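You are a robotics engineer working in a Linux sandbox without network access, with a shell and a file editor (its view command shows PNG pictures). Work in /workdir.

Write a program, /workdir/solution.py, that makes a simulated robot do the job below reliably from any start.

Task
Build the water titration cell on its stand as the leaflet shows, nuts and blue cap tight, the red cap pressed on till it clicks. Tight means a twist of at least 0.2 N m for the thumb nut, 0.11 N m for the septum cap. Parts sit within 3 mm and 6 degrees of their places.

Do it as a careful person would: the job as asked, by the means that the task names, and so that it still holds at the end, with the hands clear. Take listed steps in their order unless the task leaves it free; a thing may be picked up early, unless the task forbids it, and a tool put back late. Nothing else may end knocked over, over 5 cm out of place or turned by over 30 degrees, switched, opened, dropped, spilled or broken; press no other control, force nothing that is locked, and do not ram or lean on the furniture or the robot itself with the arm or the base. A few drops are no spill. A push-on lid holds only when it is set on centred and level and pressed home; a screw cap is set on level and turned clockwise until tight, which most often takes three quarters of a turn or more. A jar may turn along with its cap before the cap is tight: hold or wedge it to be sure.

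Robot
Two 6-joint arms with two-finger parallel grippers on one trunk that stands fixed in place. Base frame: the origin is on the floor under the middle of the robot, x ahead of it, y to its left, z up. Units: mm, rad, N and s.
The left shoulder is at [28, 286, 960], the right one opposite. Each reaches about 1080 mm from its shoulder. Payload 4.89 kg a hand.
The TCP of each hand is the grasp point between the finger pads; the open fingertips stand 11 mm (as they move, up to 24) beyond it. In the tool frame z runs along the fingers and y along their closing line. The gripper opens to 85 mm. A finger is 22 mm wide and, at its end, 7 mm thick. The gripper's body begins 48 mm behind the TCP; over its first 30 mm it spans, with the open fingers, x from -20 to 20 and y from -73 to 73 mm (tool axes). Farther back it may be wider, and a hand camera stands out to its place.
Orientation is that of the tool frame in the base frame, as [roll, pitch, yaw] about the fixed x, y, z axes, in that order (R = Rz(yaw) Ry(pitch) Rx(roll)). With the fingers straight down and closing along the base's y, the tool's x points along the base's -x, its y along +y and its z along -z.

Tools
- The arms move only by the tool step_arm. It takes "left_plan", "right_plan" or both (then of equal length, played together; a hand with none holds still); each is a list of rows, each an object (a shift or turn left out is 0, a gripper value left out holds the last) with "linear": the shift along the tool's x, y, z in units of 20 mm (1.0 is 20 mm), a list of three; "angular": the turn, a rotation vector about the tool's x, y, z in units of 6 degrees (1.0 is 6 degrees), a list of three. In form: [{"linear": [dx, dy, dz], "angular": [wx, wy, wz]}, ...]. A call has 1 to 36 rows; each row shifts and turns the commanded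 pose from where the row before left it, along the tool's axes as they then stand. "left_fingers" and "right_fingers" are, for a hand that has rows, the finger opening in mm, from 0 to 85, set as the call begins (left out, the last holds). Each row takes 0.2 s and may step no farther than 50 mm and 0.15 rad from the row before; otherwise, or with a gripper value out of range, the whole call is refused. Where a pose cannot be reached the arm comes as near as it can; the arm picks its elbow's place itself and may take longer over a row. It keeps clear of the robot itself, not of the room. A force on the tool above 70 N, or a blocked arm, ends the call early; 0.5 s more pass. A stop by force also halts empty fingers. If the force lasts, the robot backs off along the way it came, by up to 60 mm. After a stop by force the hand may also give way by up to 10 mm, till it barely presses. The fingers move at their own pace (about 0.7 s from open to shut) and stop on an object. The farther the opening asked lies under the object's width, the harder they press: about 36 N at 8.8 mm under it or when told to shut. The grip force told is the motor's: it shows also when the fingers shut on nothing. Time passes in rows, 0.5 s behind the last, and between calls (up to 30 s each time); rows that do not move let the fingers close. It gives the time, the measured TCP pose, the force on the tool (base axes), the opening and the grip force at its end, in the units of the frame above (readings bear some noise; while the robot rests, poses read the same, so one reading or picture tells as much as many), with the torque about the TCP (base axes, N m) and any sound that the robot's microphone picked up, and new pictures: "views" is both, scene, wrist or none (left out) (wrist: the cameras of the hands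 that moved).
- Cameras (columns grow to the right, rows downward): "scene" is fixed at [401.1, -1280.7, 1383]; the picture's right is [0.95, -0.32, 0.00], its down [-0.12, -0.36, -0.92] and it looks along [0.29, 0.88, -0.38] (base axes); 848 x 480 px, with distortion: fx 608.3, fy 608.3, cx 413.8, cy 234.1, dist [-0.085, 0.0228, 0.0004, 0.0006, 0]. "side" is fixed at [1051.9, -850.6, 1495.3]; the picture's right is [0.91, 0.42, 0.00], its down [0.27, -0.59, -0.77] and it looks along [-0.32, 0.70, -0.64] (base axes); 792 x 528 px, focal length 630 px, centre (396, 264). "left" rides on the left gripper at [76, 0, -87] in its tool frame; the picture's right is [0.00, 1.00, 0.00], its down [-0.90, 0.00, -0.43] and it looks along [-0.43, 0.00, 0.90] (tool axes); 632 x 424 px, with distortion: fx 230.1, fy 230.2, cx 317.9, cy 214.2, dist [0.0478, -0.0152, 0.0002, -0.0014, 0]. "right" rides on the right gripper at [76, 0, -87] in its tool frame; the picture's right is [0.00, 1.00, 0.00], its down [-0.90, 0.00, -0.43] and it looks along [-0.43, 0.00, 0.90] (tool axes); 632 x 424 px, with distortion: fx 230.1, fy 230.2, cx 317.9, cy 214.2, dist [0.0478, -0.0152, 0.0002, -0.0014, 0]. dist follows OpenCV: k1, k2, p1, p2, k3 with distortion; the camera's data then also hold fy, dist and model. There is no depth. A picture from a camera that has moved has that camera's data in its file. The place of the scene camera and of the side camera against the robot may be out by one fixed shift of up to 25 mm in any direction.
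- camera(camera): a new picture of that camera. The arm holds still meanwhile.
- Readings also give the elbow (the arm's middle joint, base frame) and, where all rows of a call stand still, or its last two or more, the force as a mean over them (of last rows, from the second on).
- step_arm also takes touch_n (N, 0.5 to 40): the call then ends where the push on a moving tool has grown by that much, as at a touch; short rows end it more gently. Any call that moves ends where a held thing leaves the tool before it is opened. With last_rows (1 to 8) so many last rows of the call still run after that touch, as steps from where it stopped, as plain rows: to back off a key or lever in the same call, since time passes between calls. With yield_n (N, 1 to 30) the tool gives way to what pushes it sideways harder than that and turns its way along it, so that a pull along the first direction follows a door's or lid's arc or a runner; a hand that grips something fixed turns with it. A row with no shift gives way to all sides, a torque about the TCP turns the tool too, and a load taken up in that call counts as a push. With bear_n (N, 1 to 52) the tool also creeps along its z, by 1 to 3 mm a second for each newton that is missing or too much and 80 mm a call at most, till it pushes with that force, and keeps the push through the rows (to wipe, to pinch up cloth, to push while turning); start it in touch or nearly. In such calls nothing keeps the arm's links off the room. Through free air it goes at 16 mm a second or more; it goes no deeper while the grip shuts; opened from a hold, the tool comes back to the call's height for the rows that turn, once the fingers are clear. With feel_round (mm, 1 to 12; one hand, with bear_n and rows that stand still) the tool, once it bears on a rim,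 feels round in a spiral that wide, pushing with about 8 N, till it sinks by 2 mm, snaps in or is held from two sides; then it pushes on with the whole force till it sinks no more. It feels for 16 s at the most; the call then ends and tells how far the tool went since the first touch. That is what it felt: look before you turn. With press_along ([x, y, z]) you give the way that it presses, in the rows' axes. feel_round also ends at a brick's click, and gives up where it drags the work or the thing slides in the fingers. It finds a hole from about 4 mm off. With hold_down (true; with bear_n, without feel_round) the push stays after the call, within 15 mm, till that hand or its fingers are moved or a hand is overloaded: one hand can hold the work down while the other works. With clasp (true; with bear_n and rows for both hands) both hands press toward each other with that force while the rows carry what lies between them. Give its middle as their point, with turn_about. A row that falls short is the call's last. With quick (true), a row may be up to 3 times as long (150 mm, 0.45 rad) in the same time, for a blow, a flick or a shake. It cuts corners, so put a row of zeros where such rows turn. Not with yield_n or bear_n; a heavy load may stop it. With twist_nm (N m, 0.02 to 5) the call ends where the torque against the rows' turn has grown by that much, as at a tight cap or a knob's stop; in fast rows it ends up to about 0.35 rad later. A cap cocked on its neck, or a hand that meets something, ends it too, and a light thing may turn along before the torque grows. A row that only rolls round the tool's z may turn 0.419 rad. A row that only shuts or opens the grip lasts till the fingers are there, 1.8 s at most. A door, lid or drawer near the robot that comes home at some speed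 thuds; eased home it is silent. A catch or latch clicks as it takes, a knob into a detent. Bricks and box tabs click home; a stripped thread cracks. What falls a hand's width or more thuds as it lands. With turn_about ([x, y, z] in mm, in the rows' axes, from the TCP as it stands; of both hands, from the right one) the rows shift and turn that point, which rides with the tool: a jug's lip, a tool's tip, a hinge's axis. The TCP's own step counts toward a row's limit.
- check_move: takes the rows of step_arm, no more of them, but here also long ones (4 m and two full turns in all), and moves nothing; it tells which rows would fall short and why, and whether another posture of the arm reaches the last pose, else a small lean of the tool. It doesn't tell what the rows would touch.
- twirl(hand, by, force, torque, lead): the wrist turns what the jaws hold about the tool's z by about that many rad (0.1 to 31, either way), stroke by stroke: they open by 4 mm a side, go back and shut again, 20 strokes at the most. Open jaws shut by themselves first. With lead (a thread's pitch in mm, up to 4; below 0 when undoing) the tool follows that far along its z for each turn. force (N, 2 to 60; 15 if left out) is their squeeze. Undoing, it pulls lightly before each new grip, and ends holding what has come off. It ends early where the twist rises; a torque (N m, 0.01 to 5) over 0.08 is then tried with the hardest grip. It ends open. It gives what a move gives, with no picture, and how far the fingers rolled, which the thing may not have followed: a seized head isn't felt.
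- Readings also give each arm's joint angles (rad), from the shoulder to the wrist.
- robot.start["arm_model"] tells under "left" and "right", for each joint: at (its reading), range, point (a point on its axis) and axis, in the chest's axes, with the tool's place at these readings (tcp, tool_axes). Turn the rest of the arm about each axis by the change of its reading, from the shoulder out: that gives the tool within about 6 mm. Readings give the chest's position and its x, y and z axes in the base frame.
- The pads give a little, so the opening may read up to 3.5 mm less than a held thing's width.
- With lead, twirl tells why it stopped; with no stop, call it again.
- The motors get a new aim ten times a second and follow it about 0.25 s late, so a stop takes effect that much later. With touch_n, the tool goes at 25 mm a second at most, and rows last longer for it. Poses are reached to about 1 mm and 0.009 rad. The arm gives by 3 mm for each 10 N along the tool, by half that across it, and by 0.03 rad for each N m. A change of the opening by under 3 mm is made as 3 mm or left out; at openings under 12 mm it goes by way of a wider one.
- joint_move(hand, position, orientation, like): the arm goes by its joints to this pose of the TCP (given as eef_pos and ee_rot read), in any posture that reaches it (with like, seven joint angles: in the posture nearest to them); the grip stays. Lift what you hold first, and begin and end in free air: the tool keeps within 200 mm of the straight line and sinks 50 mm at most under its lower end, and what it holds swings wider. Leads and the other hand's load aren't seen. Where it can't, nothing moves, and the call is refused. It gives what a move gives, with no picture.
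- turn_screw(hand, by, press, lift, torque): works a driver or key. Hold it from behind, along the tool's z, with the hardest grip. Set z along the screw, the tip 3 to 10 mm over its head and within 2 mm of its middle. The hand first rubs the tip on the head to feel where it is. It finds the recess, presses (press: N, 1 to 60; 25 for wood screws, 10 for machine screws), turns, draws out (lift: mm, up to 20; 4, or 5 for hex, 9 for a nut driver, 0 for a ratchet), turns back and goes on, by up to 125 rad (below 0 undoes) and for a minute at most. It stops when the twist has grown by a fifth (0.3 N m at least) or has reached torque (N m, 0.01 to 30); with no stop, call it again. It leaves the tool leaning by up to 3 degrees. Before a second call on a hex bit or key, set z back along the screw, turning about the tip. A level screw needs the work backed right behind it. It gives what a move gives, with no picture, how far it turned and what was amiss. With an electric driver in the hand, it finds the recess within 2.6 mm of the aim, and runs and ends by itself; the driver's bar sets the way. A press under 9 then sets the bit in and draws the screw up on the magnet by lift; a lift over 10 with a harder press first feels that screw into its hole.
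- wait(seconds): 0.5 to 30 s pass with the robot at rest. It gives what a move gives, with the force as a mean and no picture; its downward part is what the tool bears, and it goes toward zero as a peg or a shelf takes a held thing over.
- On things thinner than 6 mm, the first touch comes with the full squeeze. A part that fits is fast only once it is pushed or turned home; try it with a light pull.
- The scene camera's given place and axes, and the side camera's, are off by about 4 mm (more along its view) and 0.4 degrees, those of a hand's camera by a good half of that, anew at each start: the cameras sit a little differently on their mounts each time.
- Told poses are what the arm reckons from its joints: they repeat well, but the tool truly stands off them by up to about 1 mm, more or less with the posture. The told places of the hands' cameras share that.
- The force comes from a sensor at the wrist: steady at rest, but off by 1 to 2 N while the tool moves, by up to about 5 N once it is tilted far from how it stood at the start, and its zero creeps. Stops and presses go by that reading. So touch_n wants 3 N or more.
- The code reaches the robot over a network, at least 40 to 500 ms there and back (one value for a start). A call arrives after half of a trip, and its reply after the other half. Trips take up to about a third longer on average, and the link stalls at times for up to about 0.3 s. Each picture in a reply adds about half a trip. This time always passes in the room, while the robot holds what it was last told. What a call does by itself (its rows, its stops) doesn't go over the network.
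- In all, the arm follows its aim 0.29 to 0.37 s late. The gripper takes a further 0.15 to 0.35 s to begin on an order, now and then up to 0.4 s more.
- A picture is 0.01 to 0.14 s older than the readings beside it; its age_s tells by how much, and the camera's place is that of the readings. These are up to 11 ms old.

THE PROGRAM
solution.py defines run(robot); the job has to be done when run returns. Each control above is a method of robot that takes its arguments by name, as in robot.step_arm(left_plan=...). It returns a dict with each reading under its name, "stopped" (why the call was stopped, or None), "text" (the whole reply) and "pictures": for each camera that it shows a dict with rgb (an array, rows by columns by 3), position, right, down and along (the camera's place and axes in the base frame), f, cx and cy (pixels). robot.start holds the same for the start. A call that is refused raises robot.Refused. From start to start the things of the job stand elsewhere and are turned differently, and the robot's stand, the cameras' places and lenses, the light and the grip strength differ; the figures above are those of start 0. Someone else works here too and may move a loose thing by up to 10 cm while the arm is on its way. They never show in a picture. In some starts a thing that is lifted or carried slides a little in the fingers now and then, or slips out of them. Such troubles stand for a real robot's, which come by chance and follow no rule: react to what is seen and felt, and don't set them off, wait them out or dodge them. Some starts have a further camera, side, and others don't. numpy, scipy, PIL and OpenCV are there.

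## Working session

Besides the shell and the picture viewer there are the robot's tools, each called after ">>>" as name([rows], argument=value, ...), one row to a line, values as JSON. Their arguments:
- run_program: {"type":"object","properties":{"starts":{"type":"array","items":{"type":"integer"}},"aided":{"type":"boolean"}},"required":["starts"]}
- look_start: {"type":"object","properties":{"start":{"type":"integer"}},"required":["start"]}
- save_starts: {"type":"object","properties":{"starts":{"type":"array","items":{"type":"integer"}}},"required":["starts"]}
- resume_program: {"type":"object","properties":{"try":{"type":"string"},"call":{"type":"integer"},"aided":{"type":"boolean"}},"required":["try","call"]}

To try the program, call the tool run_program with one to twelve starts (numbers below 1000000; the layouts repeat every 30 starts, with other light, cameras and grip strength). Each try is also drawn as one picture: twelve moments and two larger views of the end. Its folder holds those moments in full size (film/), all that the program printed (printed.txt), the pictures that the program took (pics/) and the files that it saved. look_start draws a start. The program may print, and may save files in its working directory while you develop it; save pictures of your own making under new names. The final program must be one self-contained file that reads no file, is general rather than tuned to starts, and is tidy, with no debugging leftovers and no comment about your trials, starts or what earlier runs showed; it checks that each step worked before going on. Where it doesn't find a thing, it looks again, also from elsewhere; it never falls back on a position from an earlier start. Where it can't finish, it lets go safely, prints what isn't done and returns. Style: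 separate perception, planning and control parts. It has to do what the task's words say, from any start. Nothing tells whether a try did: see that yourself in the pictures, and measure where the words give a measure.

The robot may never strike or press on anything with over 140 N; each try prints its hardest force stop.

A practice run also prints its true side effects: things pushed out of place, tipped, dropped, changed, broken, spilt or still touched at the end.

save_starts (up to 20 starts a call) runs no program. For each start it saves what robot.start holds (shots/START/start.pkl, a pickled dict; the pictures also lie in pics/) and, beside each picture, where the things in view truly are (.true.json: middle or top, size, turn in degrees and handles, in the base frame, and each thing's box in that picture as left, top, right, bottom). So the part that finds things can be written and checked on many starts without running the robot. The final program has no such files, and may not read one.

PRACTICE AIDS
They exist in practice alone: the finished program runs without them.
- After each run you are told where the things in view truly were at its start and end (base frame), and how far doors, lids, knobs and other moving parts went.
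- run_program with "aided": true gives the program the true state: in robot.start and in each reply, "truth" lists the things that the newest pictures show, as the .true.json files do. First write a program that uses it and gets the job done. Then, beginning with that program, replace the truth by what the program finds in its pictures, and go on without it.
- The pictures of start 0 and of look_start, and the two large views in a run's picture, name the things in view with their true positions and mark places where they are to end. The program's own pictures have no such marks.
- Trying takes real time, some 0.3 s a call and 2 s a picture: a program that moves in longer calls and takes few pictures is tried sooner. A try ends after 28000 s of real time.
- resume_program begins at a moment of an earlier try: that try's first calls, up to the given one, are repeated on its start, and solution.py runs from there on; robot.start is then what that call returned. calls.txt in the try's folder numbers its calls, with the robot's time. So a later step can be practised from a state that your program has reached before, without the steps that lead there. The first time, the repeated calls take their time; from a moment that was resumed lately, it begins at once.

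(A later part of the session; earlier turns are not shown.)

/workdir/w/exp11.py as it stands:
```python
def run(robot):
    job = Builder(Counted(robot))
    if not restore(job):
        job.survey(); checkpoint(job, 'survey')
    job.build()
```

```bash
cd /workdir/w && wc -l src/*.py dev.py exp11.py && cat build.sh && cat src/00_head.py src/10_shape.py src/15_things.py
```

```text
   88 src/00_head.py
  125 src/10_shape.py
  126 src/15_things.py
  341 src/20_view.py
  208 src/25_find.py
  187 src/30_kin.py
  240 src/35_grasp.py
  125 src/40_arm.py
   93 src/50_job.py
  213 src/55_build.py
   51 dev.py
    5 exp11.py
 1802 total
#!/bin/bash
# usage: build.sh experiment.py [run tag] -> solution.py with dev hooks (and the state of a checkpoint)
cd /workdir; cat w/src/*.py w/dev.py w/lib7.py "w/$1" > solution.py
if [ -n "$2" ]; then L=$(grep -F "'tag': '$3'" runs/$2/state.txt | tail -1); echo "STATE = $L" >> solution.py; echo "$L" | cut -c1-50; fi
python3 -m py_compile solution.py
"""Builds the water titration cell on its stand, in the order of the leaflet.

The file has five parts: the shapes of the things, perception, planning, control, and the job itself.
Units are mm, rad, N and s; poses are 4 x 4 matrices in the base frame unless said otherwise.
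"""
import collections
import copy
import functools
import itertools
import re

import cv2
import numpy as np
from scipy.ndimage import maximum_filter
from scipy.spatial import ConvexHull
from scipy.spatial.distance import cdist
from scipy.spatial.transform import Rotation

HANDS = ('left', 'right')
BENCH = 740.0
UP = np.array([0.0, 0.0, 1.0])
DEG = np.pi / 180


def turn(axis, angle):
    return Rotation.from_rotvec(np.asarray(axis, float) * angle).as_matrix()


def rot_x(a):
    c, s = np.cos(a), np.sin(a)
    return np.array([[1, 0, 0], [0, c, -s], [0, s, c]])


def rot_y(a):
    c, s = np.cos(a), np.sin(a)
    return np.array([[c, 0, s], [0, 1, 0], [-s, 0, c]])


def rot_z(a):
    c, s = np.cos(a), np.sin(a)
    return np.array([[c, -s, 0], [s, c, 0], [0, 0, 1]])


def pose(place=(0, 0, 0), axes=None):
    T = np.eye(4)
    T[:3, 3] = place
    if axes is not None:
        T[:3, :3] = axes
    return T


def inverse(T):
    return pose(-T[:3, :3].T @ T[:3, 3], T[:3, :3].T)


def apply(T, points):
    return np.asarray(points, float) @ T[:3, :3].T + T[:3, 3]


def shifted(T, by):
    return pose(T[:3, 3] + by, T[:3, :3])


def turned(T, axes, about):
    """T after the rotation `axes` about the point `about`."""
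    return pose(about + axes @ (T[:3, 3] - about), axes @ T[:3, :3])


def unit(v):
    return v / np.maximum(np.linalg.norm(v, axis=-1, keepdims=True), 1e-9)


def heading(T):
    return np.arctan2(T[1, 0], T[0, 0])


def angle_between(a, b):
    return float(np.arccos(np.clip(unit(a) @ unit(b), -1, 1)))


def apart(A, B):
    """Level distance between two poses."""
    return float(np.linalg.norm(A[:2, 3] - B[:2, 3]))


def circle(n):
    a = np.arange(n) * 2 * np.pi / n
    return np.stack([np.cos(a), np.sin(a), 0 * a], 1)


# ======================================================================================================
# Shapes
# ======================================================================================================

class Tube:
    """A cylinder along z, with a bore if `inner` is given. Clear tubes hide nothing."""

    def __init__(self, outer, low, high, inner=0.0, at=(0, 0), colour=None, clear=False, edges='tbijs'):
        self.outer, self.low, self.high, self.inner = outer, low, high, inner
        self.at = np.array([at[0], at[1], 0.0])
        self.colour, self.clear, self.kinds = colour, clear, edges

    def edges(self, eye, spacing):
        """Points and tangents of the top and bottom rims (t, b), those of the bore (i, j) and the sides (s)."""
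        for kind, radius, z in zip('tbij', (self.outer, self.outer, self.inner, self.inner), (self.high, self.low) * 2):
            if kind in self.kinds and radius:
                ring = circle(int(np.clip(2 * np.pi * radius / spacing, 6, 72)))
                yield self.at + ring * radius + UP * z, np.cross(UP, ring)
        to_eye = (eye - self.at)[:2]
        if 's' in self.kinds and np.linalg.norm(to_eye) > 1.05 * self.outer:
            length = self.high - self.low
            n = int(np.clip(length / spacing + 0.5, 1, 24))
            z = self.low + (np.arange(n) + 0.5) * length / n
            for sign in (-1, 1):
                a = np.arctan2(to_eye[1], to_eye[0]) + sign * np.arccos(self.outer / np.linalg.norm(to_eye))
                yield self.at + self.outer * np.array([np.cos(a), np.sin(a), 0]) + np.outer(z, UP), np.tile(UP, (n, 1))

    def hides(self, points, eye):
        p, d = points - self.at, eye - points
        with np.errstate(divide='ignore', invalid='ignore'):
            a, b = (self.low + 0.1 - p[:, 2]) / d[:, 2], (self.high - 0.1 - p[:, 2]) / d[:, 2]
            first, last = np.maximum(np.minimum(a, b), 0), np.minimum(np.maximum(a, b), 1)
            nearest = np.clip(-(p[:, :2] * d[:, :2]).sum(1) / ((d[:, :2] ** 2).sum(1) + 1e-9), first, last)
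            r_first, r_last, r_nearest = (np.linalg.norm(p[:, :2] + t[:, None] * d[:, :2], axis=1)
                                          for t in (first, last, nearest))
            bore = self.inner + 0.1 if self.inner else -1
            return (first < last) & (r_nearest < self.outer - 0.1) & (np.maximum(r_first, r_last) > bore)

    def surface(self, spacing, margin=0.0):
        """Points on the wall and both ends, `margin` away from the rims."""
        heights = np.linspace(self.low + margin, self.high - margin, int((self.high - self.low) / spacing) + 2)
        radii = np.linspace(self.inner + margin, self.outer - margin, int((self.outer - self.inner) / spacing) + 2)
        rings = [(self.outer, z) for z in heights] + [(r, z) for r in radii for z in (self.low, self.high)]
        return np.vstack([self.at + circle(int(2 * np.pi * r / spacing) + 4) * r + UP * z for r, z in rings])


class Slab:
    """A convex outline (anticlockwise) drawn out along z."""

    def __init__(self, outline, low, high, colour=None, edges='t'):
        self.corners = np.column_stack([outline, np.zeros(len(outline))])
        self.sides = np.roll(self.corners, -1, 0) - self.corners
        self.normals = unit(np.cross(self.sides, UP))
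        self.low, self.high, self.colour, self.clear, self.kinds = low, high, colour, False, edges

    @classmethod
    def box(cls, x0, x1, y0, y1, low, high, **options):
        return cls([(x0, y0), (x1, y0), (x1, y1), (x0, y1)], low, high, **options)

    def rim(self, spacing):
        lengths = np.linalg.norm(self.sides, axis=1)
        ends = np.cumsum(lengths)
        along = np.arange(spacing / 2, ends[-1], spacing)
        side = np.searchsorted(ends, along)
        tangents = unit(self.sides)[side]
        return self.corners[side] + tangents * (along - (ends - lengths)[side])[:, None], tangents

    def edges(self, eye, spacing):
        points, tangents = self.rim(2 * spacing)
        for kind, z in (('t', self.high), ('b', self.low)):
            if kind in self.kinds:
                yield points + UP * z, tangents

    def hides(self, points, eye):
        normals = np.vstack([self.normals, UP, -UP])
        limits = np.r_[(self.normals * self.corners).sum(1), self.high, -self.low] - 0.1
        room, rate = limits - points @ normals.T, (eye - points) @ normals.T + 1e-9
        first = np.where(rate < 0, room / rate, 0).max(1)
        last = np.where(rate > 0, room / rate, 1).min(1)
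        return np.maximum(first, 0) < np.minimum(last, 1)

    def surface(self, spacing, margin=0.0):
        rim = self.rim(spacing)[0]
        wall = [rim + UP * z for z in np.linspace(self.low + margin, self.high - margin,
                                                  int((self.high - self.low) / spacing) + 2)]
        lo, hi = self.corners.min(0), self.corners.max(0)
        grid = np.array(list(itertools.product(np.arange(lo[0], hi[0], spacing), np.arange(lo[1], hi[1], spacing),
                                               [self.high])))
        inside = (grid @ self.normals.T < (self.normals * self.corners).sum(1) - margin).all(1)
        return np.vstack(wall + [grid[inside], self.corners + UP * self.high])


class Shape:
    """Tubes and slabs in one frame, whose origin is the middle of the underside."""

    def __init__(self, *pieces, spacing=3.0):
        self.pieces = pieces
        self.cloud = np.vstack([piece.surface(spacing) for piece in pieces])
        self.height = self.cloud[:, 2].max()
        self.radius = np.linalg.norm(self.cloud[:, :2], axis=1).max()
        self.middle = UP * self.height / 2
        self.extent = np.linalg.norm(self.cloud - self.middle, axis=1).max()
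        painted = [piece for piece in pieces if piece.colour]
        self.colour = painted[0].colour if painted else None
        self.paint = np.vstack([piece.surface(spacing, 1.2) for piece in painted or pieces])

    def hides(self, points, eye):
        hidden = np.zeros(len(points), bool)
        for piece in self.pieces:
            if not piece.clear:
                hidden |= piece.hides(points, eye)
        return hidden

    def edges(self, eye, spacing):
        points, tangents = map(np.vstack, zip(*(e for piece in self.pieces for e in piece.edges(eye, spacing))))
        seen = ~self.hides(points, eye)
        return points[seen], tangents[seen]

    def outline(self, level):
        """The edges on one level, as seen from straight above."""
        points, tangents = self.edges(UP * 1e5, 0.5)
        on_it = (np.abs(points[:, 2] - level) < 0.6) & (tangents[:, 2] == 0)
        return points[on_it], tangents[on_it]


def rounded_outline(*discs):
    points = np.vstack([circle(48)[:, :2] * radius + (x, y) for x, y, radius in discs])
    return points[ConvexHull(points).vertices]


# The stand's frame has x from the left post to the right one and y to the back; the cover's is the same.
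POSTS = [(-72.0, 30.0), (72.0, 30.0)]
PORTS = {'generator': (-20.5, 20.5), 'bush': (20.5, 20.5), 'septum': (-20.5, -20.5), 'stopper': (20.5, -20.5)}
COLLARS = [('generator', 15, 11), ('bush', 11.8, 8), ('septum', 9.2, 5.5), ('stopper', 10.2, 6.4)]
HOLES = [(-66, 24, 11.2), (-46, -24, 8.3), (-21, 24, 6.8), (0, -24, 6.8), (23, 24, 4.6), (46, -24, 5.6), (69, 24, 3.4)]

SHAPES = {
    'stand': Shape(Slab.box(-95, 95, -70, 70, 0, 25), Slab.box(-113, 113, -55, 55, 0, 8, edges=''),
                   Tube(36, 25, 38, 30),
                   *[Tube(7, 25, 110, at=at, edges='ts') for at in POSTS],
                   *[Tube(4, 110, 134, at=at, edges='s') for at in POSTS],
                   *[Tube(3, 134, 135, at=at, edges='t') for at in POSTS], spacing=4),
    'stud': Shape(Tube(4, 0, 24, edges='s'), Tube(3, 24, 25, edges='t')),
    'leaflet': Shape(Slab.box(-210, 210, 0, 297, -2, 0), spacing=8),
    'holder': Shape(Slab.box(-92, 92, -48, 48, 0, 30),
                    *[Tube(r, 29.9, 30, at=(x, y), edges='t', clear=True) for x, y, r in HOLES], spacing=4),
    'cell': Shape(Tube(27.5, 0, 28, 24.5, clear=True, edges='i'), Tube(24.5, 0, 4.5, clear=True, edges='t'),
                  Tube(34, 28, 33, 28, clear=True, edges=''), Tube(41, 33, 42, 34, clear=True, edges=''),
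                  Tube(46.5, 42, 81, 43.5, clear=True, edges='ib'), Tube(54, 73, 77, 46.5, clear=True, edges='tj'), spacing=4),
    'seal ring': Shape(Tube(55, 0, 8, 48, colour='orange')),
    'stirrer': Shape(Tube(4.5, 1.5, 23.5, colour='white', edges='s'), Tube(3, 0, 25, edges='tb')),
    'cover': Shape(Slab(rounded_outline((0, 0, 56), *[(x, y, 14.5) for x, y in POSTS]), 0, 10, colour='white'),
                   *[Tube(outer, 10, 24, bore + 0.8, at=PORTS[port], edges='t') for port, outer, bore in COLLARS],
                   *[Tube(bore, 23.1, 23.2, at=PORTS[port], edges='t', clear=True) for port, _, bore in COLLARS],
                   *[Tube(4.6, 9.9, 10, at=at, edges='t', clear=True) for at in POSTS], spacing=4),
    'nut': Shape(Tube(9, 0, 3, 4.2, edges='bjs'), Tube(12.5, 3, 15, 4.2, colour='metal', edges='tbis')),
    'septum': Shape(Tube(5, 0, 6), Tube(8.5, 6, 14, colour='pink')),
    'blue cap': Shape(Tube(14, 0, 19.5, 9, colour='blue', edges='tbjs'), Tube(9.2, 17, 19.5, 4, edges='i')),
    'stopper': Shape(Tube(6.1, 0, 12, 3, colour='purple', edges='bjs'), Tube(9.5, 12, 22, 3, colour='purple', edges='tbis')),
    'bush': Shape(Tube(7.6, 0, 14, 4.5, colour='black', edges='bjs'), Tube(11, 14, 24, 4.5, colour='black', edges='tbis')),
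    'drain': Shape(Tube(2.5, 0, 70), Tube(6, 70, 88, colour='yellow')),
    'indicator': Shape(Tube(4, 0, 70), Tube(7, 70, 96, colour='green'), Tube(3.5, 96, 101)),
    'generator': Shape(Tube(10.5, 0, 62, clear=True), Tube(14, 62, 86, 7.5, colour='blue')),
    'drying tube': Shape(Tube(7, 0, 16), Tube(11, 16, 62, colour='tan'), Tube(8.5, 62, 70)),
    'red cap': Shape(Tube(11.5, 0, 8, 8.7, colour='red', edges='bjs'), Tube(11.5, 8, 13, colour='red', edges='ts')),
}


# Where a part is gripped: its width there, the stretch along its axis, how far to either side of the axis
# the fingertips have to stay above that stretch once the part is in place, the gripped spot seen from above,
# and how far the middle of the fingertips may be from that spot.
Grip = collections.namedtuple('Grip', 'width low high ledge at aside', defaults=(11, (0, 0), 16))
GRIPS = {
    'cell': Grip(11.5, 62, 81, 11, (0, 48.3)), 'seal ring': Grip(7.5, 3, 8, 11, (0, 51.3)), 'stirrer': Grip(9, 0, 25),
    'cover': Grip(30, 11.5, 24, 20, PORTS['generator'], 2), 'nut': Grip(25.5, 2.5, 15, 20), 'septum': Grip(17, 7.2, 14, 4),
    'blue cap': Grip(28, 10, 19.5, 20), 'stopper': Grip(19, 13.3, 22, 4), 'bush': Grip(22, 15.3, 24, 5),
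    'drain': Grip(12, 72, 88, 8), 'indicator': Grip(14, 73, 96, 8), 'generator': Grip(28, 66, 86, 8),
    'drying tube': Grip(22, 38, 62, 0), 'red cap': Grip(23, 2, 13, 0),
}
SPARE_GRIPS = {'drying tube': Grip(22, 16, 34), 'generator': Grip(21, 25, 48), 'indicator': Grip(8, 35, 57)}
CANNOT_STAND = ('stirrer', 'drain', 'indicator')

# The leaflet's steps: the part, what it goes on, its place in the stand's frame and how far it slides in on the way
# there; the push that sends it home; the twist that makes it tight, with its thread's length and pitch; and how far
# above its place it has to be let go.
Step = collections.namedtuple('Step', 'kind host place entry push twist thread pitch drop', defaults=(0,) * 5)
STEPS = [
    Step('cell', 'stand', pose((0, 0, 25)), 13),
    Step('seal ring', 'cell', pose((0, 0, 102)), 4, drop=2),
    Step('stirrer', 'cell', pose((-12.5, 0, 34), rot_y(np.pi / 2)), 0, drop=32),
    Step('cover', 'stand', pose((0, 0, 110)), 25),
    *[Step('nut', 'stud', pose((*post, 120)), 15, twist=0.33, thread=8, pitch=1.25) for post in POSTS],
    Step('septum', 'cover', pose((*PORTS['septum'], 128)), 6, push=20),
    Step('blue cap', 'septum', pose((*PORTS['septum'], 125)), 17, twist=0.2, thread=8, pitch=2.7),
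    Step('stopper', 'cover', pose((*PORTS['stopper'], 122)), 12, push=50),
    Step('bush', 'cover', pose((*PORTS['bush'], 120)), 14, push=50),
    Step('drain', 'stopper', pose((*PORTS['stopper'], 74)), 70, push=25),
    Step('indicator', 'bush', pose((*PORTS['bush'], 74)), 70, push=25),
    Step('generator', 'cover', pose((*PORTS['generator'], 72)), 62, push=25),
    Step('drying tube', 'generator', pose((*PORTS['generator'], 142)), 16, push=25),
    Step('red cap', 'drying tube', pose((*PORTS['generator'], 204)), 8, push=50),
]


def finger_tip(opening):
    """How far the fingertips stand beyond the TCP."""
    return float(np.interp(opening, [0, 12, 25, 40, 60, 72, 85], [24.2, 24.6, 24.0, 22.7, 19.2, 15.8, 10.9]))


def pad_shape(opening, thickness=7.2):
    """Both finger pads, in the tool frame after a quarter turn about its x."""
    tip = finger_tip(opening)
    outline = rounded_outline((6, tip - 5, 5), (-6, tip - 5, 5), (10.5, tip - 37, 0.5), (-10.5, tip - 37, 0.5))
    return Shape(*[Slab(outline, low, low + thickness, edges='tb') for low in (opening / 2, -opening / 2 - thickness)])


def lowest_tip(axes, opening=0):
    """The point between the fingertips that touches a level face, in the tool frame."""
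    lean = np.clip(-axes[2, 0], -0.9, 0.9)
    return np.array([6 * np.clip(lean / 0.05, -1, 1) + 5 * lean, 0, finger_tip(opening) - 5 + 5 * np.sqrt(1 - lean ** 2)])


@functools.lru_cache(64)
def hand_boxes(opening):
    """The hand as boxes in the tool frame: their poses and half sizes. The two pads come first."""
    y, z = opening / 2, finger_tip(opening)
    crank = np.interp(opening, [10, 40, 85], [60, 63, 66]), np.interp(opening, [10, 40, 85], [-65, -72, -87])
    links = [((y + 3.75, z - 33.75), (y + 3.75, z - 3.75), 3.75, 11), ((y + 10.5, z - 42), (y + 10.5, z - 9.5), 3.5, 8),
             ((y + 8, z - 45), (y + 26, z - 51), 6, 13.5), ((y + 7.7, z - 44.5), (13, -78), 6.5, 20),
             ((y + 26, z - 51), crank, 6, 13.5)]
    boxes = []
    for a, b, thick, wide in links:
        for side in (1, -1):
            a3, b3 = np.array([0, side * a[0], a[1]]), np.array([0, side * b[0], b[1]])
            along = b3 - a3
            boxes.append((pose((a3 + b3) / 2, rot_x(np.arctan2(-along[1], along[2]))),
                          (wide, thick, np.linalg.norm(along) / 2 + thick)))
    for x, z, half in ((0, -56, (20, 28, 8)), (0, -83, (20, 56, 20)), (0, -150, (38, 38, 50)), (-44, -102, (12, 18, 20)),
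                       (85, -101, (18, 22, 17)), (53, -118, (17, 10, 13))):
        boxes.append((pose((x, 0, z)), half))
    return np.array([T for T, _ in boxes]), np.array([half for _, half in boxes], float)


CUBE = np.array(list(itertools.product((-1, 1), repeat=3)))


@functools.lru_cache(64)
def hand_corners(opening):
    return np.array([apply(T, CUBE * half) for T, half in zip(*hand_boxes(opening))])
```

```bash
cd /workdir/w && cat src/20_view.py src/25_find.py
```

```text
# ======================================================================================================
# Perception
# ======================================================================================================

# Hue (degrees), its spread and the least chroma of each colour, against the bench as the neutral one.
HUES = {'red': (34, 11, 0.3), 'orange': (50, 10, 0.4), 'pink': (24, 14, 0.17), 'yellow': (75, 14, 0.28),
        'green': (163, 25, 0.2), 'blue': (-117, 18, 0.27), 'purple': (-51, 22, 0.14), 'tan': (58, 14, 0.2)}


def ramp(x, low, high):
    return np.clip((x - low) / (high - low), 0, 1)


def camera_pose(picture):
    axes = np.column_stack([picture[k] for k in ('right', 'down', 'along')])
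    return pose(picture['position'], Rotation.from_matrix(axes).as_matrix())


class Camera:
    """What is learned about a camera: the correction of its told pose, and the bench's colour in it."""

    def __init__(self):
        self.mount = np.eye(4)
        self.neutral = None


class View:
    """One picture, less the parts that the boxes in `masked` cover."""

    def __init__(self, picture, camera, masked=()):
        self.told = camera_pose(picture)
        self.camera = camera
        self.focal = np.array([picture['f'], picture.get('fy', picture['f'])])
        self.centre = np.array([picture['cx'], picture['cy']])
        self.dist = np.array(picture.get('dist', np.zeros(5)), float)
        raw = picture['rgb'].astype(np.float32)
        grain = 1.5 * np.median(np.abs(raw - cv2.blur(raw, (3, 3))))
        self.rgb = cv2.GaussianBlur(raw, (0, 0), 0.7 + 0.08 * min(grain, 6))
        self.floor = 1.5 + 0.25 * grain
        self.slant = slant_field(self.rgb, self.floor)
        self.free = self.uncovered(masked)
        if camera.neutral is None:
            camera.neutral = np.median(self.rgb[self.free > 0], axis=0)
        self.tints = {}

    def uncovered(self, boxes):
        free = np.zeros(self.rgb.shape[:2], np.uint8)
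        free[4:-4, 4:-4] = 1
        for corners in boxes:
            outline = cv2.convexHull(np.round(self.project(corners)).astype(np.int32))
            cv2.fillConvexPoly(free, outline, 0)
            cv2.polylines(free, [outline], True, 0, 3)
        return free

    def tint(self, colour):
        """How much each pixel has this colour (0 to 1). Black and white are judged against their surroundings."""
        if colour not in self.tints:
            r, g, b = np.log((self.rgb + 8) / (self.camera.neutral + 8)).transpose(2, 0, 1)
            hue = (r - g) / 2 ** 0.5 + 1j * (r + g - 2 * b) / 6 ** 0.5
            if colour in HUES:
                angle, spread, chroma = HUES[colour]
                off = np.angle(hue * np.exp(-1j * angle * DEG)) / (spread * DEG)
                tint = np.exp(-off ** 4) * ramp(np.abs(hue), 0.4 * chroma, chroma)
            else:
                light = self.rgb.mean(2)
                around = cv2.resize(cv2.medianBlur(light[::4, ::4].astype(np.uint8), 29), light.shape[::-1])
                contrast = np.log((light + 8) / (around + 8.0))
                low, high = {'black': (-0.1, -0.45), 'white': (0.1, 0.35), 'metal': (-0.5, -0.1)}[colour]
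                tint = ramp(contrast, low, high) * ramp(np.abs(hue), 0.3, 0.2)
            self.tints[colour] = tint.astype(np.float32)
        return self.tints[colour]

    @property
    def frame(self):
        return self.told @ self.camera.mount

    @property
    def eye(self):
        return self.frame[:3, 3]

    def project(self, points):
        frame = self.frame
        p = (points - frame[:3, 3]) @ frame[:3, :3]
        depth = np.maximum(p[..., 2], 1e-2)
        x, y = np.clip(p[..., 0] / depth, -4, 4), np.clip(p[..., 1] / depth, -4, 4)
        k1, k2, p1, p2, k3 = self.dist
        r2 = np.minimum(x * x + y * y, 3.0)
        gain = 1 + r2 * (k1 + r2 * (k2 + r2 * k3))
        return np.stack([x * gain + 2 * p1 * x * y + p2 * (r2 + 2 * x * x),
                         y * gain + p1 * (r2 + 2 * y * y) + 2 * p2 * x * y], -1) * self.focal + self.centre

    @staticmethod
    def read(image, pixels, how=cv2.INTER_LINEAR):
        grid = pixels.astype(np.float32).reshape(len(pixels), -1, 2)
        return cv2.remap(image, grid, None, how).reshape(pixels.shape[:-1] + image.shape[2:])

    def shows(self, pixels):
        return self.read(self.free, pixels, cv2.INTER_NEAREST) > 0

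    def edges(self, shape, T, others=(), spacing=3.0):
        """The edges of a shape at T that face this camera: their points and their normals in the picture."""
        eye = self.eye
        step = spacing * np.linalg.norm(eye - T[:3, 3]) / self.focal[0]
        points, tangents = shape.edges(apply(inverse(T), eye), step)
        points, tangents = apply(T, points), tangents @ T[:3, :3].T
        seen = self.unhidden(points, others) & (np.abs((unit(points - eye) * tangents).sum(1)) < 0.93)
        points, tangents = points[seen], tangents[seen]
        along = unit(self.project(points + 0.1 * tangents) - self.project(points))
        return points, np.column_stack([-along[:, 1], along[:, 0]])

    def unhidden(self, points, others):
        """Which points none of the `others` (shapes with poses) hides."""
        eye, seen = self.eye, np.ones(len(points), bool)
        sight = unit(points - eye)
        for shape, T in others:
            to_it = apply(T, shape.middle) - eye
            near = seen & (to_it @ to_it - (sight @ to_it) ** 2 < shape.extent ** 2)
            if near.any():
                back = inverse(T)
                seen[near] = ~shape.hides(apply(back, points[near]), apply(back, eye))
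        return seen

    def agreement(self, pixels, normals):
        """1 where the picture has an edge with this normal, 0 where it has none, -1 where one crosses."""
        slant = self.read(self.slant, pixels)
        nx, ny = normals[..., 0], normals[..., 1]
        return slant[..., 0] * (nx * nx - ny * ny) + slant[..., 1] * 2 * nx * ny

    def nearest_edges(self, pixels, normals, reach):
        """How far along each normal the likeliest edge lies (px), and how clear it is (0 to 1)."""
        steps = np.arange(-reach - 1, reach + 1.01, 0.5)
        line = pixels[:, None] + normals[:, None] * steps[:, None]
        colours = self.read(self.rgb, line, cv2.INTER_CUBIC)
        slope = np.linalg.norm(colours[:, 2:] - colours[:, :-2], axis=2)
        before, here, after, steps = slope[:, :-2], slope[:, 1:-1], slope[:, 2:], steps[2:-2]
        fits = np.maximum(self.agreement(line[:, 2:-2], normals[:, None]), 0) * self.shows(line[:, 2:-2])
        merit = (here > before) * (here >= after) * fits * np.sqrt(here) * np.exp(-(steps / reach) ** 2)
        best = np.arange(len(pixels)), merit.argmax(1)
        a, b, c = before[best], here[best], after[best]
        offset = steps[best[1]] + 0.25 * np.clip((a - c) / (a - 2 * b + c - 1e-6), -2, 2)
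        return offset, (merit[best] > 0) * fits[best] * np.minimum(b / (6 * self.floor), 1)


class HandView(View):
    """A picture from a hand's camera, less the parts that the hand covers."""

    def __init__(self, picture, camera, tool, opening):
        self.tool, self.opening = tool, opening
        self.boxes = apply(tool, hand_corners(opening)[:12])
        super().__init__(picture, camera, self.boxes)

    def with_fingers(self):
        """The same picture with the fingertips left in, and their frame."""
        view = copy.copy(self)
        view.free = self.uncovered(self.boxes[4:])
        return view, self.tool @ pose(axes=rot_x(np.pi / 2))


def slant_field(rgb, floor):
    """The direction of the colour gradient as a doubled angle, fading where it is weaker than `floor`."""
    gx, gy = (cv2.Sobel(rgb, cv2.CV_32F, *order, scale=0.125) for order in ((1, 0), (0, 1)))
    xx, yy, xy = (gx * gx).sum(2), (gy * gy).sum(2), (gx * gy).sum(2)
    return np.dstack([xx - yy, 2 * xy]) / (xx + yy + np.float32(3 * floor ** 2))[..., None]


def edge_match(shape, T, views, shifts=None, others=()):
    """Mean agreement of the pictures with a shape's edges, at T or at each of several shifts from it."""
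    moves = np.zeros((1, 3)) if shifts is None else shifts
    total, count = np.zeros(len(moves)), np.zeros(len(moves))
    for view in views:
        points, normals = view.edges(shape, T, others)
        if len(points):
            pixels = view.project(points + moves[:, None])
            shown = view.shows(pixels)
            total += (view.agreement(pixels, normals) * shown).sum(1)
            count += shown.sum(1)
    match = total / (count + 8)
    return match[0] if shifts is None else match


ON_BENCH = (5, 5, 0, 0, 0, 0)
FLAT = (5, 5, 0, 0, 0, 0.1)
FREE = (4, 4, 4, 0.1, 0.1, 0.1)
MOUNT_DOUBT = np.array([2.5, 2.5, 2.5, 0.005, 0.005, 0.005])


def twist(step):
    return pose(step[:3], Rotation.from_rotvec(step[3:]).as_matrix())


def untwist(T):
    return np.r_[T[:3, 3], Rotation.from_matrix(T[:3, :3]).as_rotvec()]


def edge_equations(view, shape, T, reach, others):
    """Each edge point, the gradient of its picture position along its normal, its offset and its weight."""
    points, normals = view.edges(shape, T, others)
    pixels = view.project(points)
    shown = view.shows(pixels) if len(points) else np.zeros(0, bool)
    if not shown.any():
        return None
    points, normals, pixels = points[shown], normals[shown], pixels[shown]
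    offset, weight = view.nearest_edges(pixels, normals, reach)
    gradient = ((view.project(points[:, None] + 0.1 * np.eye(3)) - pixels[:, None]) * normals[:, None]).sum(2) / 0.1
    return points, gradient, offset, weight


def fit(items, reaches=(5, 3, 2, 1.5), others=(), camera=None, axes=np.eye(3)):
    """Moves shapes till their edges lie on those in the pictures, and returns their poses.

    An item is a shape, a first pose, its views and the doubt about its shifts and turns along `axes` (0: fixed).
    If a camera is given, its mount is corrected along with them.
    """
    poses = [item[1] for item in items]
    doubt = np.concatenate([item[3] for item in items] + [MOUNT_DOUBT * bool(camera)]).astype(float)
    moved = np.zeros(len(doubt))
    for reach in reaches:
        rows, offsets, weights = [], [], []
        for k, (shape, _, views, _) in enumerate(items):
            middle = apply(poses[k], shape.middle)
            for view in views:
                found = edge_equations(view, shape, poses[k], reach, others)
                if found is None:
                    continue
                points, gradient, offset, weight = found
                block = np.zeros((len(points), len(doubt)))
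                block[:, 6 * k:6 * k + 6] = np.hstack([gradient @ axes, np.cross(points - middle, gradient) @ axes])
                if view.camera is camera:
                    own = view.frame[:3, :3]
                    block[:, -6:] = -np.hstack([gradient @ own, np.cross(points - view.eye, gradient) @ own])
                rows.append(block * doubt), offsets.append(offset), weights.append(weight)
        if not rows:
            break
        rows, offsets, weights = np.vstack(rows), np.concatenate(offsets), np.concatenate(weights)
        if camera:
            moved[-6:] = untwist(camera.mount) / MOUNT_DOUBT
        step = np.zeros(len(doubt))
        for _ in range(6):
            weighted = rows * (weights / (1 + ((offsets - rows @ step) / (0.3 * reach)) ** 2) ** 2)[:, None]
            step = np.linalg.solve(weighted.T @ rows + np.eye(len(doubt)), weighted.T @ offsets - moved)
        moved += step
        step = (step * doubt).reshape(-1, 6)
        for k, item in enumerate(items):
            spin = Rotation.from_rotvec(axes @ step[k, 3:]).as_matrix()
            poses[k] = shifted(turned(poses[k], spin, apply(poses[k], item[0].middle)), axes @ step[k, :3])
        if camera:
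            camera.mount = camera.mount @ twist(step[-1])
    return poses


def refine(shape, T, views, doubt, **options):
    return fit([(shape, T, views, doubt)], **options)[0]


def colour_match(shape, T, views, others=()):
    """How much of a shape's painted surface has its colour in the pictures."""
    total, count = 0.0, 0.0
    points = apply(T, shape.paint)
    for view in views:
        pixels = view.project(points)
        seen = view.shows(pixels) & view.unhidden(points, [(shape, T), *others])
        weight = 1 / np.linalg.norm(view.eye - T[:3, 3]) ** 2
        total += weight * view.read(view.tint(shape.colour), pixels)[seen].sum()
        count += weight * seen.sum()
    return total / count if count else 0.0


def likeness(shape, T, views, others=()):
    """How much the pictures look like this shape at T (0 to 1)."""
    match = edge_match(shape, T, views, others=others)
    return match * min(1.0, 0.1 + 1.5 * colour_match(shape, T, views, others)) if shape.colour else match


class Chart:
    """A level grid round a frame's origin, on which pictures are laid out as if seen from straight above."""

    def __init__(self, frame, low, high, cell):
        self.frame, self.low, self.cell = frame, low, cell
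        x, y = np.meshgrid(np.arange(low[0], high[0], cell), np.arange(low[1], high[1], cell))
        self.points = apply(frame, np.dstack([x, y, 0 * x]))
        self.points[..., 2] = BENCH

    def vacant(self, others):
        """0 under and close by the `others`, 1 elsewhere."""
        vacant = np.ones(self.points.shape[:2], np.uint8)
        for shape, T in others:
            cells = (apply(inverse(self.frame) @ T, shape.cloud)[:, :2] - self.low) / self.cell
            cv2.fillConvexPoly(vacant, cv2.convexHull(np.round(cells).astype(np.int32)), 0)
        return cv2.erode(vacant, None)

    def blobs(self, views, colour, height, radius):
        """How much of a disc round each grid point, `height` above the bench, has this colour."""
        total, count = 0, 0
        for view in views:
            pixels = view.project(self.points + UP * height)
            weight = view.shows(pixels) * np.float32(300 / np.linalg.norm(self.points - view.eye, axis=2)) ** 3
            total, count = total + view.read(view.tint(colour), pixels) * weight, count + weight
        mean = total / (count + 0.05)
        inside, around = (cv2.GaussianBlur(mean, (0, 0), k * radius / self.cell) for k in (0.5, 1.5))
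        return inside - 0.7 * around

    def outlines(self, views, points, tangents, yaws):
        """The best agreement of a level outline with the pictures at each grid point, and its yaw."""
        slant, count = 0, 0
        for view in views:
            pixels = view.project(self.points + UP * points[:, 2].mean())
            weight = cv2.erode(np.float32(view.shows(pixels)), None)
            weight *= np.float32(300 / np.linalg.norm(self.points - view.eye, axis=2)) ** 2
            slant = slant + slant_field(view.read(view.rgb, pixels), view.floor) * weight[..., None]
            count = count + weight
        slant = slant / (count[..., None] + 0.3 * np.median(count[count > 0]) if count.any() else 1)
        n = int(np.linalg.norm(points[:, :2], axis=1).max() / self.cell) + 2
        scores = []
        for yaw in yaws:
            axes = self.frame[:3, :3].T @ rot_z(yaw)
            (x, y, _), (tx, ty, _) = np.round(axes @ points.T / self.cell).astype(int) + n, axes @ tangents.T
            mask = np.zeros((2, 2 * n + 1, 2 * n + 1), np.float32)
            np.add.at(mask, (0, y, x), ty * ty - tx * tx)
            np.add.at(mask, (1, y, x), -2 * tx * ty)
            scores.append(sum(cv2.filter2D(slant[..., k], -1, mask[k] / len(x), borderType=cv2.BORDER_CONSTANT)
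                              for k in (0, 1)))
        return np.max(scores, 0), np.asarray(yaws)[np.argmax(scores, 0)]

    def peaks(self, score, count, least):
        """The grid indices of the highest peaks."""
        top = (score == maximum_filter(score, int(12 / self.cell) * 2 + 1)) & (score > max(least, 0.35 * score.max()))
        return [tuple(k) for k in np.argwhere(top)[np.argsort(-score[top])[:count]]]


def level_shifts(reach, step):
    line = np.arange(-reach, reach + step / 2, step)
    return np.array(list(itertools.product(line, line, [0.0])))


def best_of(shape, poses, views, shifts, others=()):
    """The best match among these poses, each tried at all the shifts."""
    matches = np.array([edge_match(shape, T, views, shifts, others) for T in poses])
    k, j = np.unravel_index(matches.argmax(), matches.shape)
    return matches[k, j], shifted(poses[k], shifts[j])


# Where a thing is searched by an outline rather than by its colour: the outline's level and the grid's cell.
OUTLINES = {'stand': (38, 2.5), 'holder': (30, 3), 'cover': (10, 3), 'cell': (77, 2), 'seal ring': (8, 2), 'nut': (15, 1.5)}
IN_HOLDER = {'septum': 24, 'drain': 4, 'indicator': 4}
LYING = (5, 5, 0.1, 0.05, 0.05, 0.25)
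LEANING = (5, 5, 0, 0.04, 0.04, 0)


def is_round(kind):
    return kind not in ('stand', 'leaflet', 'holder', 'cover')


def is_lying(T):
    return abs(T[2, 2]) < 0.7


def resting_doubt(thing):
    """The doubt about the pose of a thing that rests on the bench or in the holder."""
    if is_lying(thing.pose):
        return LYING
    return LEANING if thing.kind in ('drain', 'indicator') else ON_BENCH if is_round(thing.kind) else FLAT


def on_bench(shape, axes):
    """The pose in which a shape with these axes touches the bench, with its middle above the origin."""
    return pose(-axes @ shape.middle * (1, 1, 0) + UP * (BENCH - (shape.cloud @ axes[2]).min()), axes)


def lying_tilt(kind):
    return {'stopper': 78, 'bush': 82, 'generator': 87, 'drain': 87, 'indicator': 88}.get(kind, 90) * DEG


def postures(kind):
    """The ways in which a part may rest: for each, its poses at the origin and the doubt about them."""
    shape = SHAPES[kind]
    if kind in IN_HOLDER:
        yield [pose(UP * (BENCH + IN_HOLDER[kind]))], ON_BENCH if kind == 'septum' else LEANING
    if kind not in CANNOT_STAND:
        yield [on_bench(shape, np.eye(3))], ON_BENCH
    if kind in ('stopper', 'bush', 'septum', 'blue cap'):
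        yield [on_bench(shape, rot_x(np.pi))], ON_BENCH
    if kind not in ('red cap', 'septum'):
        yaws = np.arange(0, 360, 20 if shape.height < 50 else 8) * DEG
        yield [on_bench(shape, rot_z(yaw) @ rot_y(lying_tilt(kind))) for yaw in yaws], LYING


def guesses(kind, views, area, others):
    """Likely places of a thing in an area of the bench: for each, some poses to try and the doubt about them."""
    shape = SHAPES[kind]
    if kind in OUTLINES:
        level, cell = OUTLINES[kind]
        chart = Chart(*area, cell)
        yaws = np.arange(0, 360, 4) * DEG if kind in ('holder', 'cover') else [0.0]
        score, yaw = chart.outlines(views, *shape.outline(level), yaws)
        for k in chart.peaks(score * chart.vacant(others), 10 if kind == 'nut' else 4, 0.1):
            turns = {'stand': np.arange(-175, 0, 4) * DEG, 'holder': (yaw[k], yaw[k] + np.pi)}.get(kind, [yaw[k]])
            yield [pose(chart.points[k], rot_z(a)) for a in turns], ON_BENCH if is_round(kind) else FLAT
        return
    chart = Chart(*area, 2.5)
    vacant = chart.vacant(others)
    for poses, doubt in postures(kind):
        spots = [apply(T, shape.paint.mean(0)) for T in poses]
        level = spots[0][2] - BENCH
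        score = chart.blobs(views, shape.colour, level, shape.radius) * (1 if level > 30 and kind in IN_HOLDER else vacant)
        for k in chart.peaks(score, 5 if shape.colour in HUES else 14, 0.05):
            yield [shifted(T, (chart.points[k] - spot) * (1, 1, 0)) for T, spot in zip(poses, spots)], doubt


def nearest_views(views, point, count=3):
    """The closest of the views that show a point."""
    showing = [view for view in views if view.shows(view.project(point + circle(6) * 12)).sum() > 3]
    return sorted(showing, key=lambda view: np.linalg.norm(view.eye - point))[:count]


def search(kind, views, area, others=()):
    """The poses of what looks like this thing in an area of the bench, the likeliest first, with their likeness."""
    shape, found = SHAPES[kind], []
    for poses, doubt in guesses(kind, views, area, others):
        near = nearest_views(views, apply(poses[0], shape.middle), 4)
        if near:
            T = best_of(shape, poses, near, level_shifts(4.5, 1.5))[1]
            T = refine(shape, T, near, doubt, reaches=(3, 2, 1.5), others=others)
            found.append((likeness(shape, T, near, others), T))
    return sorted(found, key=lambda item: -item[0])


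def find_leaflet(views, stand):
    """The leaflet leans behind the stand."""
    shape, axes = SHAPES['leaflet'], stand[:3, :3]
    poses = [stand @ pose((0, 220, 0), rot_z(yaw * DEG) @ rot_x(64 * DEG)) for yaw in range(-14, 15, 2)]
    views = nearest_views(views, apply(stand, (0, 200, 0)), 4)
    T = best_of(shape, poses, views, np.outer(np.arange(-60, 61, 2), axes[:, 1]))[1]
    T = best_of(shape, [T], views, np.outer(np.arange(-160, 161, 2), T[:3, 0]))[1]
    return refine(shape, T, views, FLAT)


def calibrate_by_pads(view):
    """Corrects a hand camera's mount by where the finger pads appear. Returns the pads as an item to fit."""
    pads, (view, frame) = pad_shape(view.opening), view.with_fingers()
    shifts = np.array(list(itertools.product(np.arange(-9, 9.1, 0.75), repeat=3)))[::2]
    shift = best_of(pads, [frame], [view], shifts)[1][:3, 3] - frame[:3, 3]
    view.camera.mount = view.camera.mount @ pose(-shift @ view.frame[:3, :3])
    item = (pads, frame, [view], np.zeros(6))
    fit([item], (3, 2, 1.5), camera=view.camera)
    return item


def find_in_hand(shape, T, view):
    """The pose of a held, upright part that is expected at T, and its likeness. It may have slid or swung."""
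    view, frame = view.with_fingers()
    fingers = [(pad_shape(view.opening, 13), frame)]
    axes = np.column_stack([unit(np.cross(view.tool[:3, 1], UP)), view.tool[:3, 1], UP])
    pivot = apply(view.tool, (0, 0, finger_tip(view.opening) - 6))
    swings = [turned(T, turn(axes[:, 1], a * DEG), pivot) for a in range(-15, 16, 3)]
    slides = np.array([axes @ (x, 0, z) for x in np.arange(-3, 3.1, 1) for z in np.arange(-10, 2.1, 1)])
    lean = 0.03 * (shape.extent > 30)
    tries = [refine(shape, start, [view], (1, 0.5, 0, lean, lean, lean), others=fingers, axes=axes, reaches=(4, 2.5, 1.5, 1.5))
             for start in (T, best_of(shape, swings, [view], slides, fingers)[1])]
    scores = [likeness(shape, P, [view], fingers) for P in tries]
    log('   in hand', [((P[:3, 3] - T[:3, 3]) @ axes).round(1) for P in tries], [(untwist(P @ inverse(T))[3:] @ axes / DEG).round(1) for P in tries], np.round(scores, 2))
    best = int(scores[1] > scores[0] + 0.2)
    return tries[best], scores[best]


def find_place(scene, step, view):
    """A step's place, measured first by the stand or the cover and then by what the part goes on."""
    base = scene['cover'] if scene['cover'].fitted else scene.stand
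    marks = [(base.shape, base.pose, FLAT, scene.others(base))]
    if step.host == 'stud':
        marks.append((SHAPES['stud'], scene.stand.pose @ pose((*step.place[:2, 3], 110)), ON_BENCH, scene.others(scene.stand)))
    elif step.host != base.kind:
        host = scene[step.host]
        marks.append((host.shape, host.pose, ON_BENCH, scene.others(host)))
    correction = np.eye(4)
    for (shape, T, doubt, others), reaches in zip(marks, ((5, 3, 2, 1.5), (3, 2, 1.5))):
        found = refine(shape, correction @ T, [view], doubt, others=others, reaches=reaches)
        match = edge_match(shape, found, [view], others=others)
        if match > 0.25:
            correction = found @ inverse(T)
        P = scene.stand.pose @ step.place; log('   mark', ((found @ inverse(T) @ P)[:2, 3] - P[:2, 3]) @ view.tool[:2, :2], round(heading(found @ inverse(T)) / DEG, 2), round(match, 2))
    return correction @ scene.stand.pose @ step.place


class Thing:
    def __init__(self, kind, T=None):
        self.kind, self.shape, self.pose = kind, SHAPES[kind], T
        self.sure, self.fitted, self.in_hand = False, False, None

    @property
    def middle(self):
        return apply(self.pose, self.shape.middle)

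    @property
    def cloud(self):
        return apply(self.pose, self.shape.cloud)


class Scene:
    """Where everything is thought to be. The parts are listed in the order in which they are told apart."""

    WORK_AREA = ((-570, -243), (570, 270))
    BACK_ROW = Slab.box(-650, 650, 295, 420, 0, 260).surface(20)

    def __init__(self):
        self.stand, self.leaflet, self.holder = Thing('stand'), Thing('leaflet'), Thing('holder')
        self.parts = [Thing(kind) for kind in (
            'cover', 'cell', 'seal ring', 'generator', 'blue cap', 'red cap', 'indicator', 'drain', 'septum',
            'stopper', 'drying tube', 'nut', 'nut', 'bush', 'stirrer')]

    def __getitem__(self, kind):
        return next(thing for thing in self.things() if thing.kind == kind)

    def part_for(self, step):
        return next(part for part in self.parts if part.kind == step.kind and not part.fitted)

    def before(self, step):
        """The scene as it will be when this step is due."""
        scene = copy.copy(self)
        scene.parts = [copy.copy(part) for part in self.parts]
        for earlier in itertools.takewhile(lambda other: other is not step, STEPS[sum(part.fitted for part in self.parts):]):
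            part = scene.part_for(earlier)
            part.pose, part.fitted = self.stand.pose @ earlier.place, True
        return scene

    def things(self, *but):
        return [thing for thing in (self.stand, self.leaflet, self.holder, *self.parts)
                if thing.pose is not None and thing not in but]

    def others(self, *but):
        return [(thing.shape, thing.pose) for thing in self.things(*but)]

    def clouds(self, *but):
        return [thing.cloud for thing in self.things(*but)] + [apply(self.stand.pose, self.BACK_ROW)]

    def locate(self, thing, views, area=None, least=0.3):
        """Searches the views for a thing, and notes its pose if it is there."""
        found = search(thing.kind, views, area or (self.stand.pose, *self.WORK_AREA), self.others(thing))
        log('   locate', thing.kind, [(round(float(m), 2), T[:3, 3].round(), T[2, 2].round(1)) for m, T in found[:2]])
        if found and found[0][0] > least:
            thing.pose, thing.sure = found[0][1], True
            return True
        return False


def around(point, reach):
    """A square area of the bench."""
    return pose(point), (-reach, -reach), (reach, reach)
```

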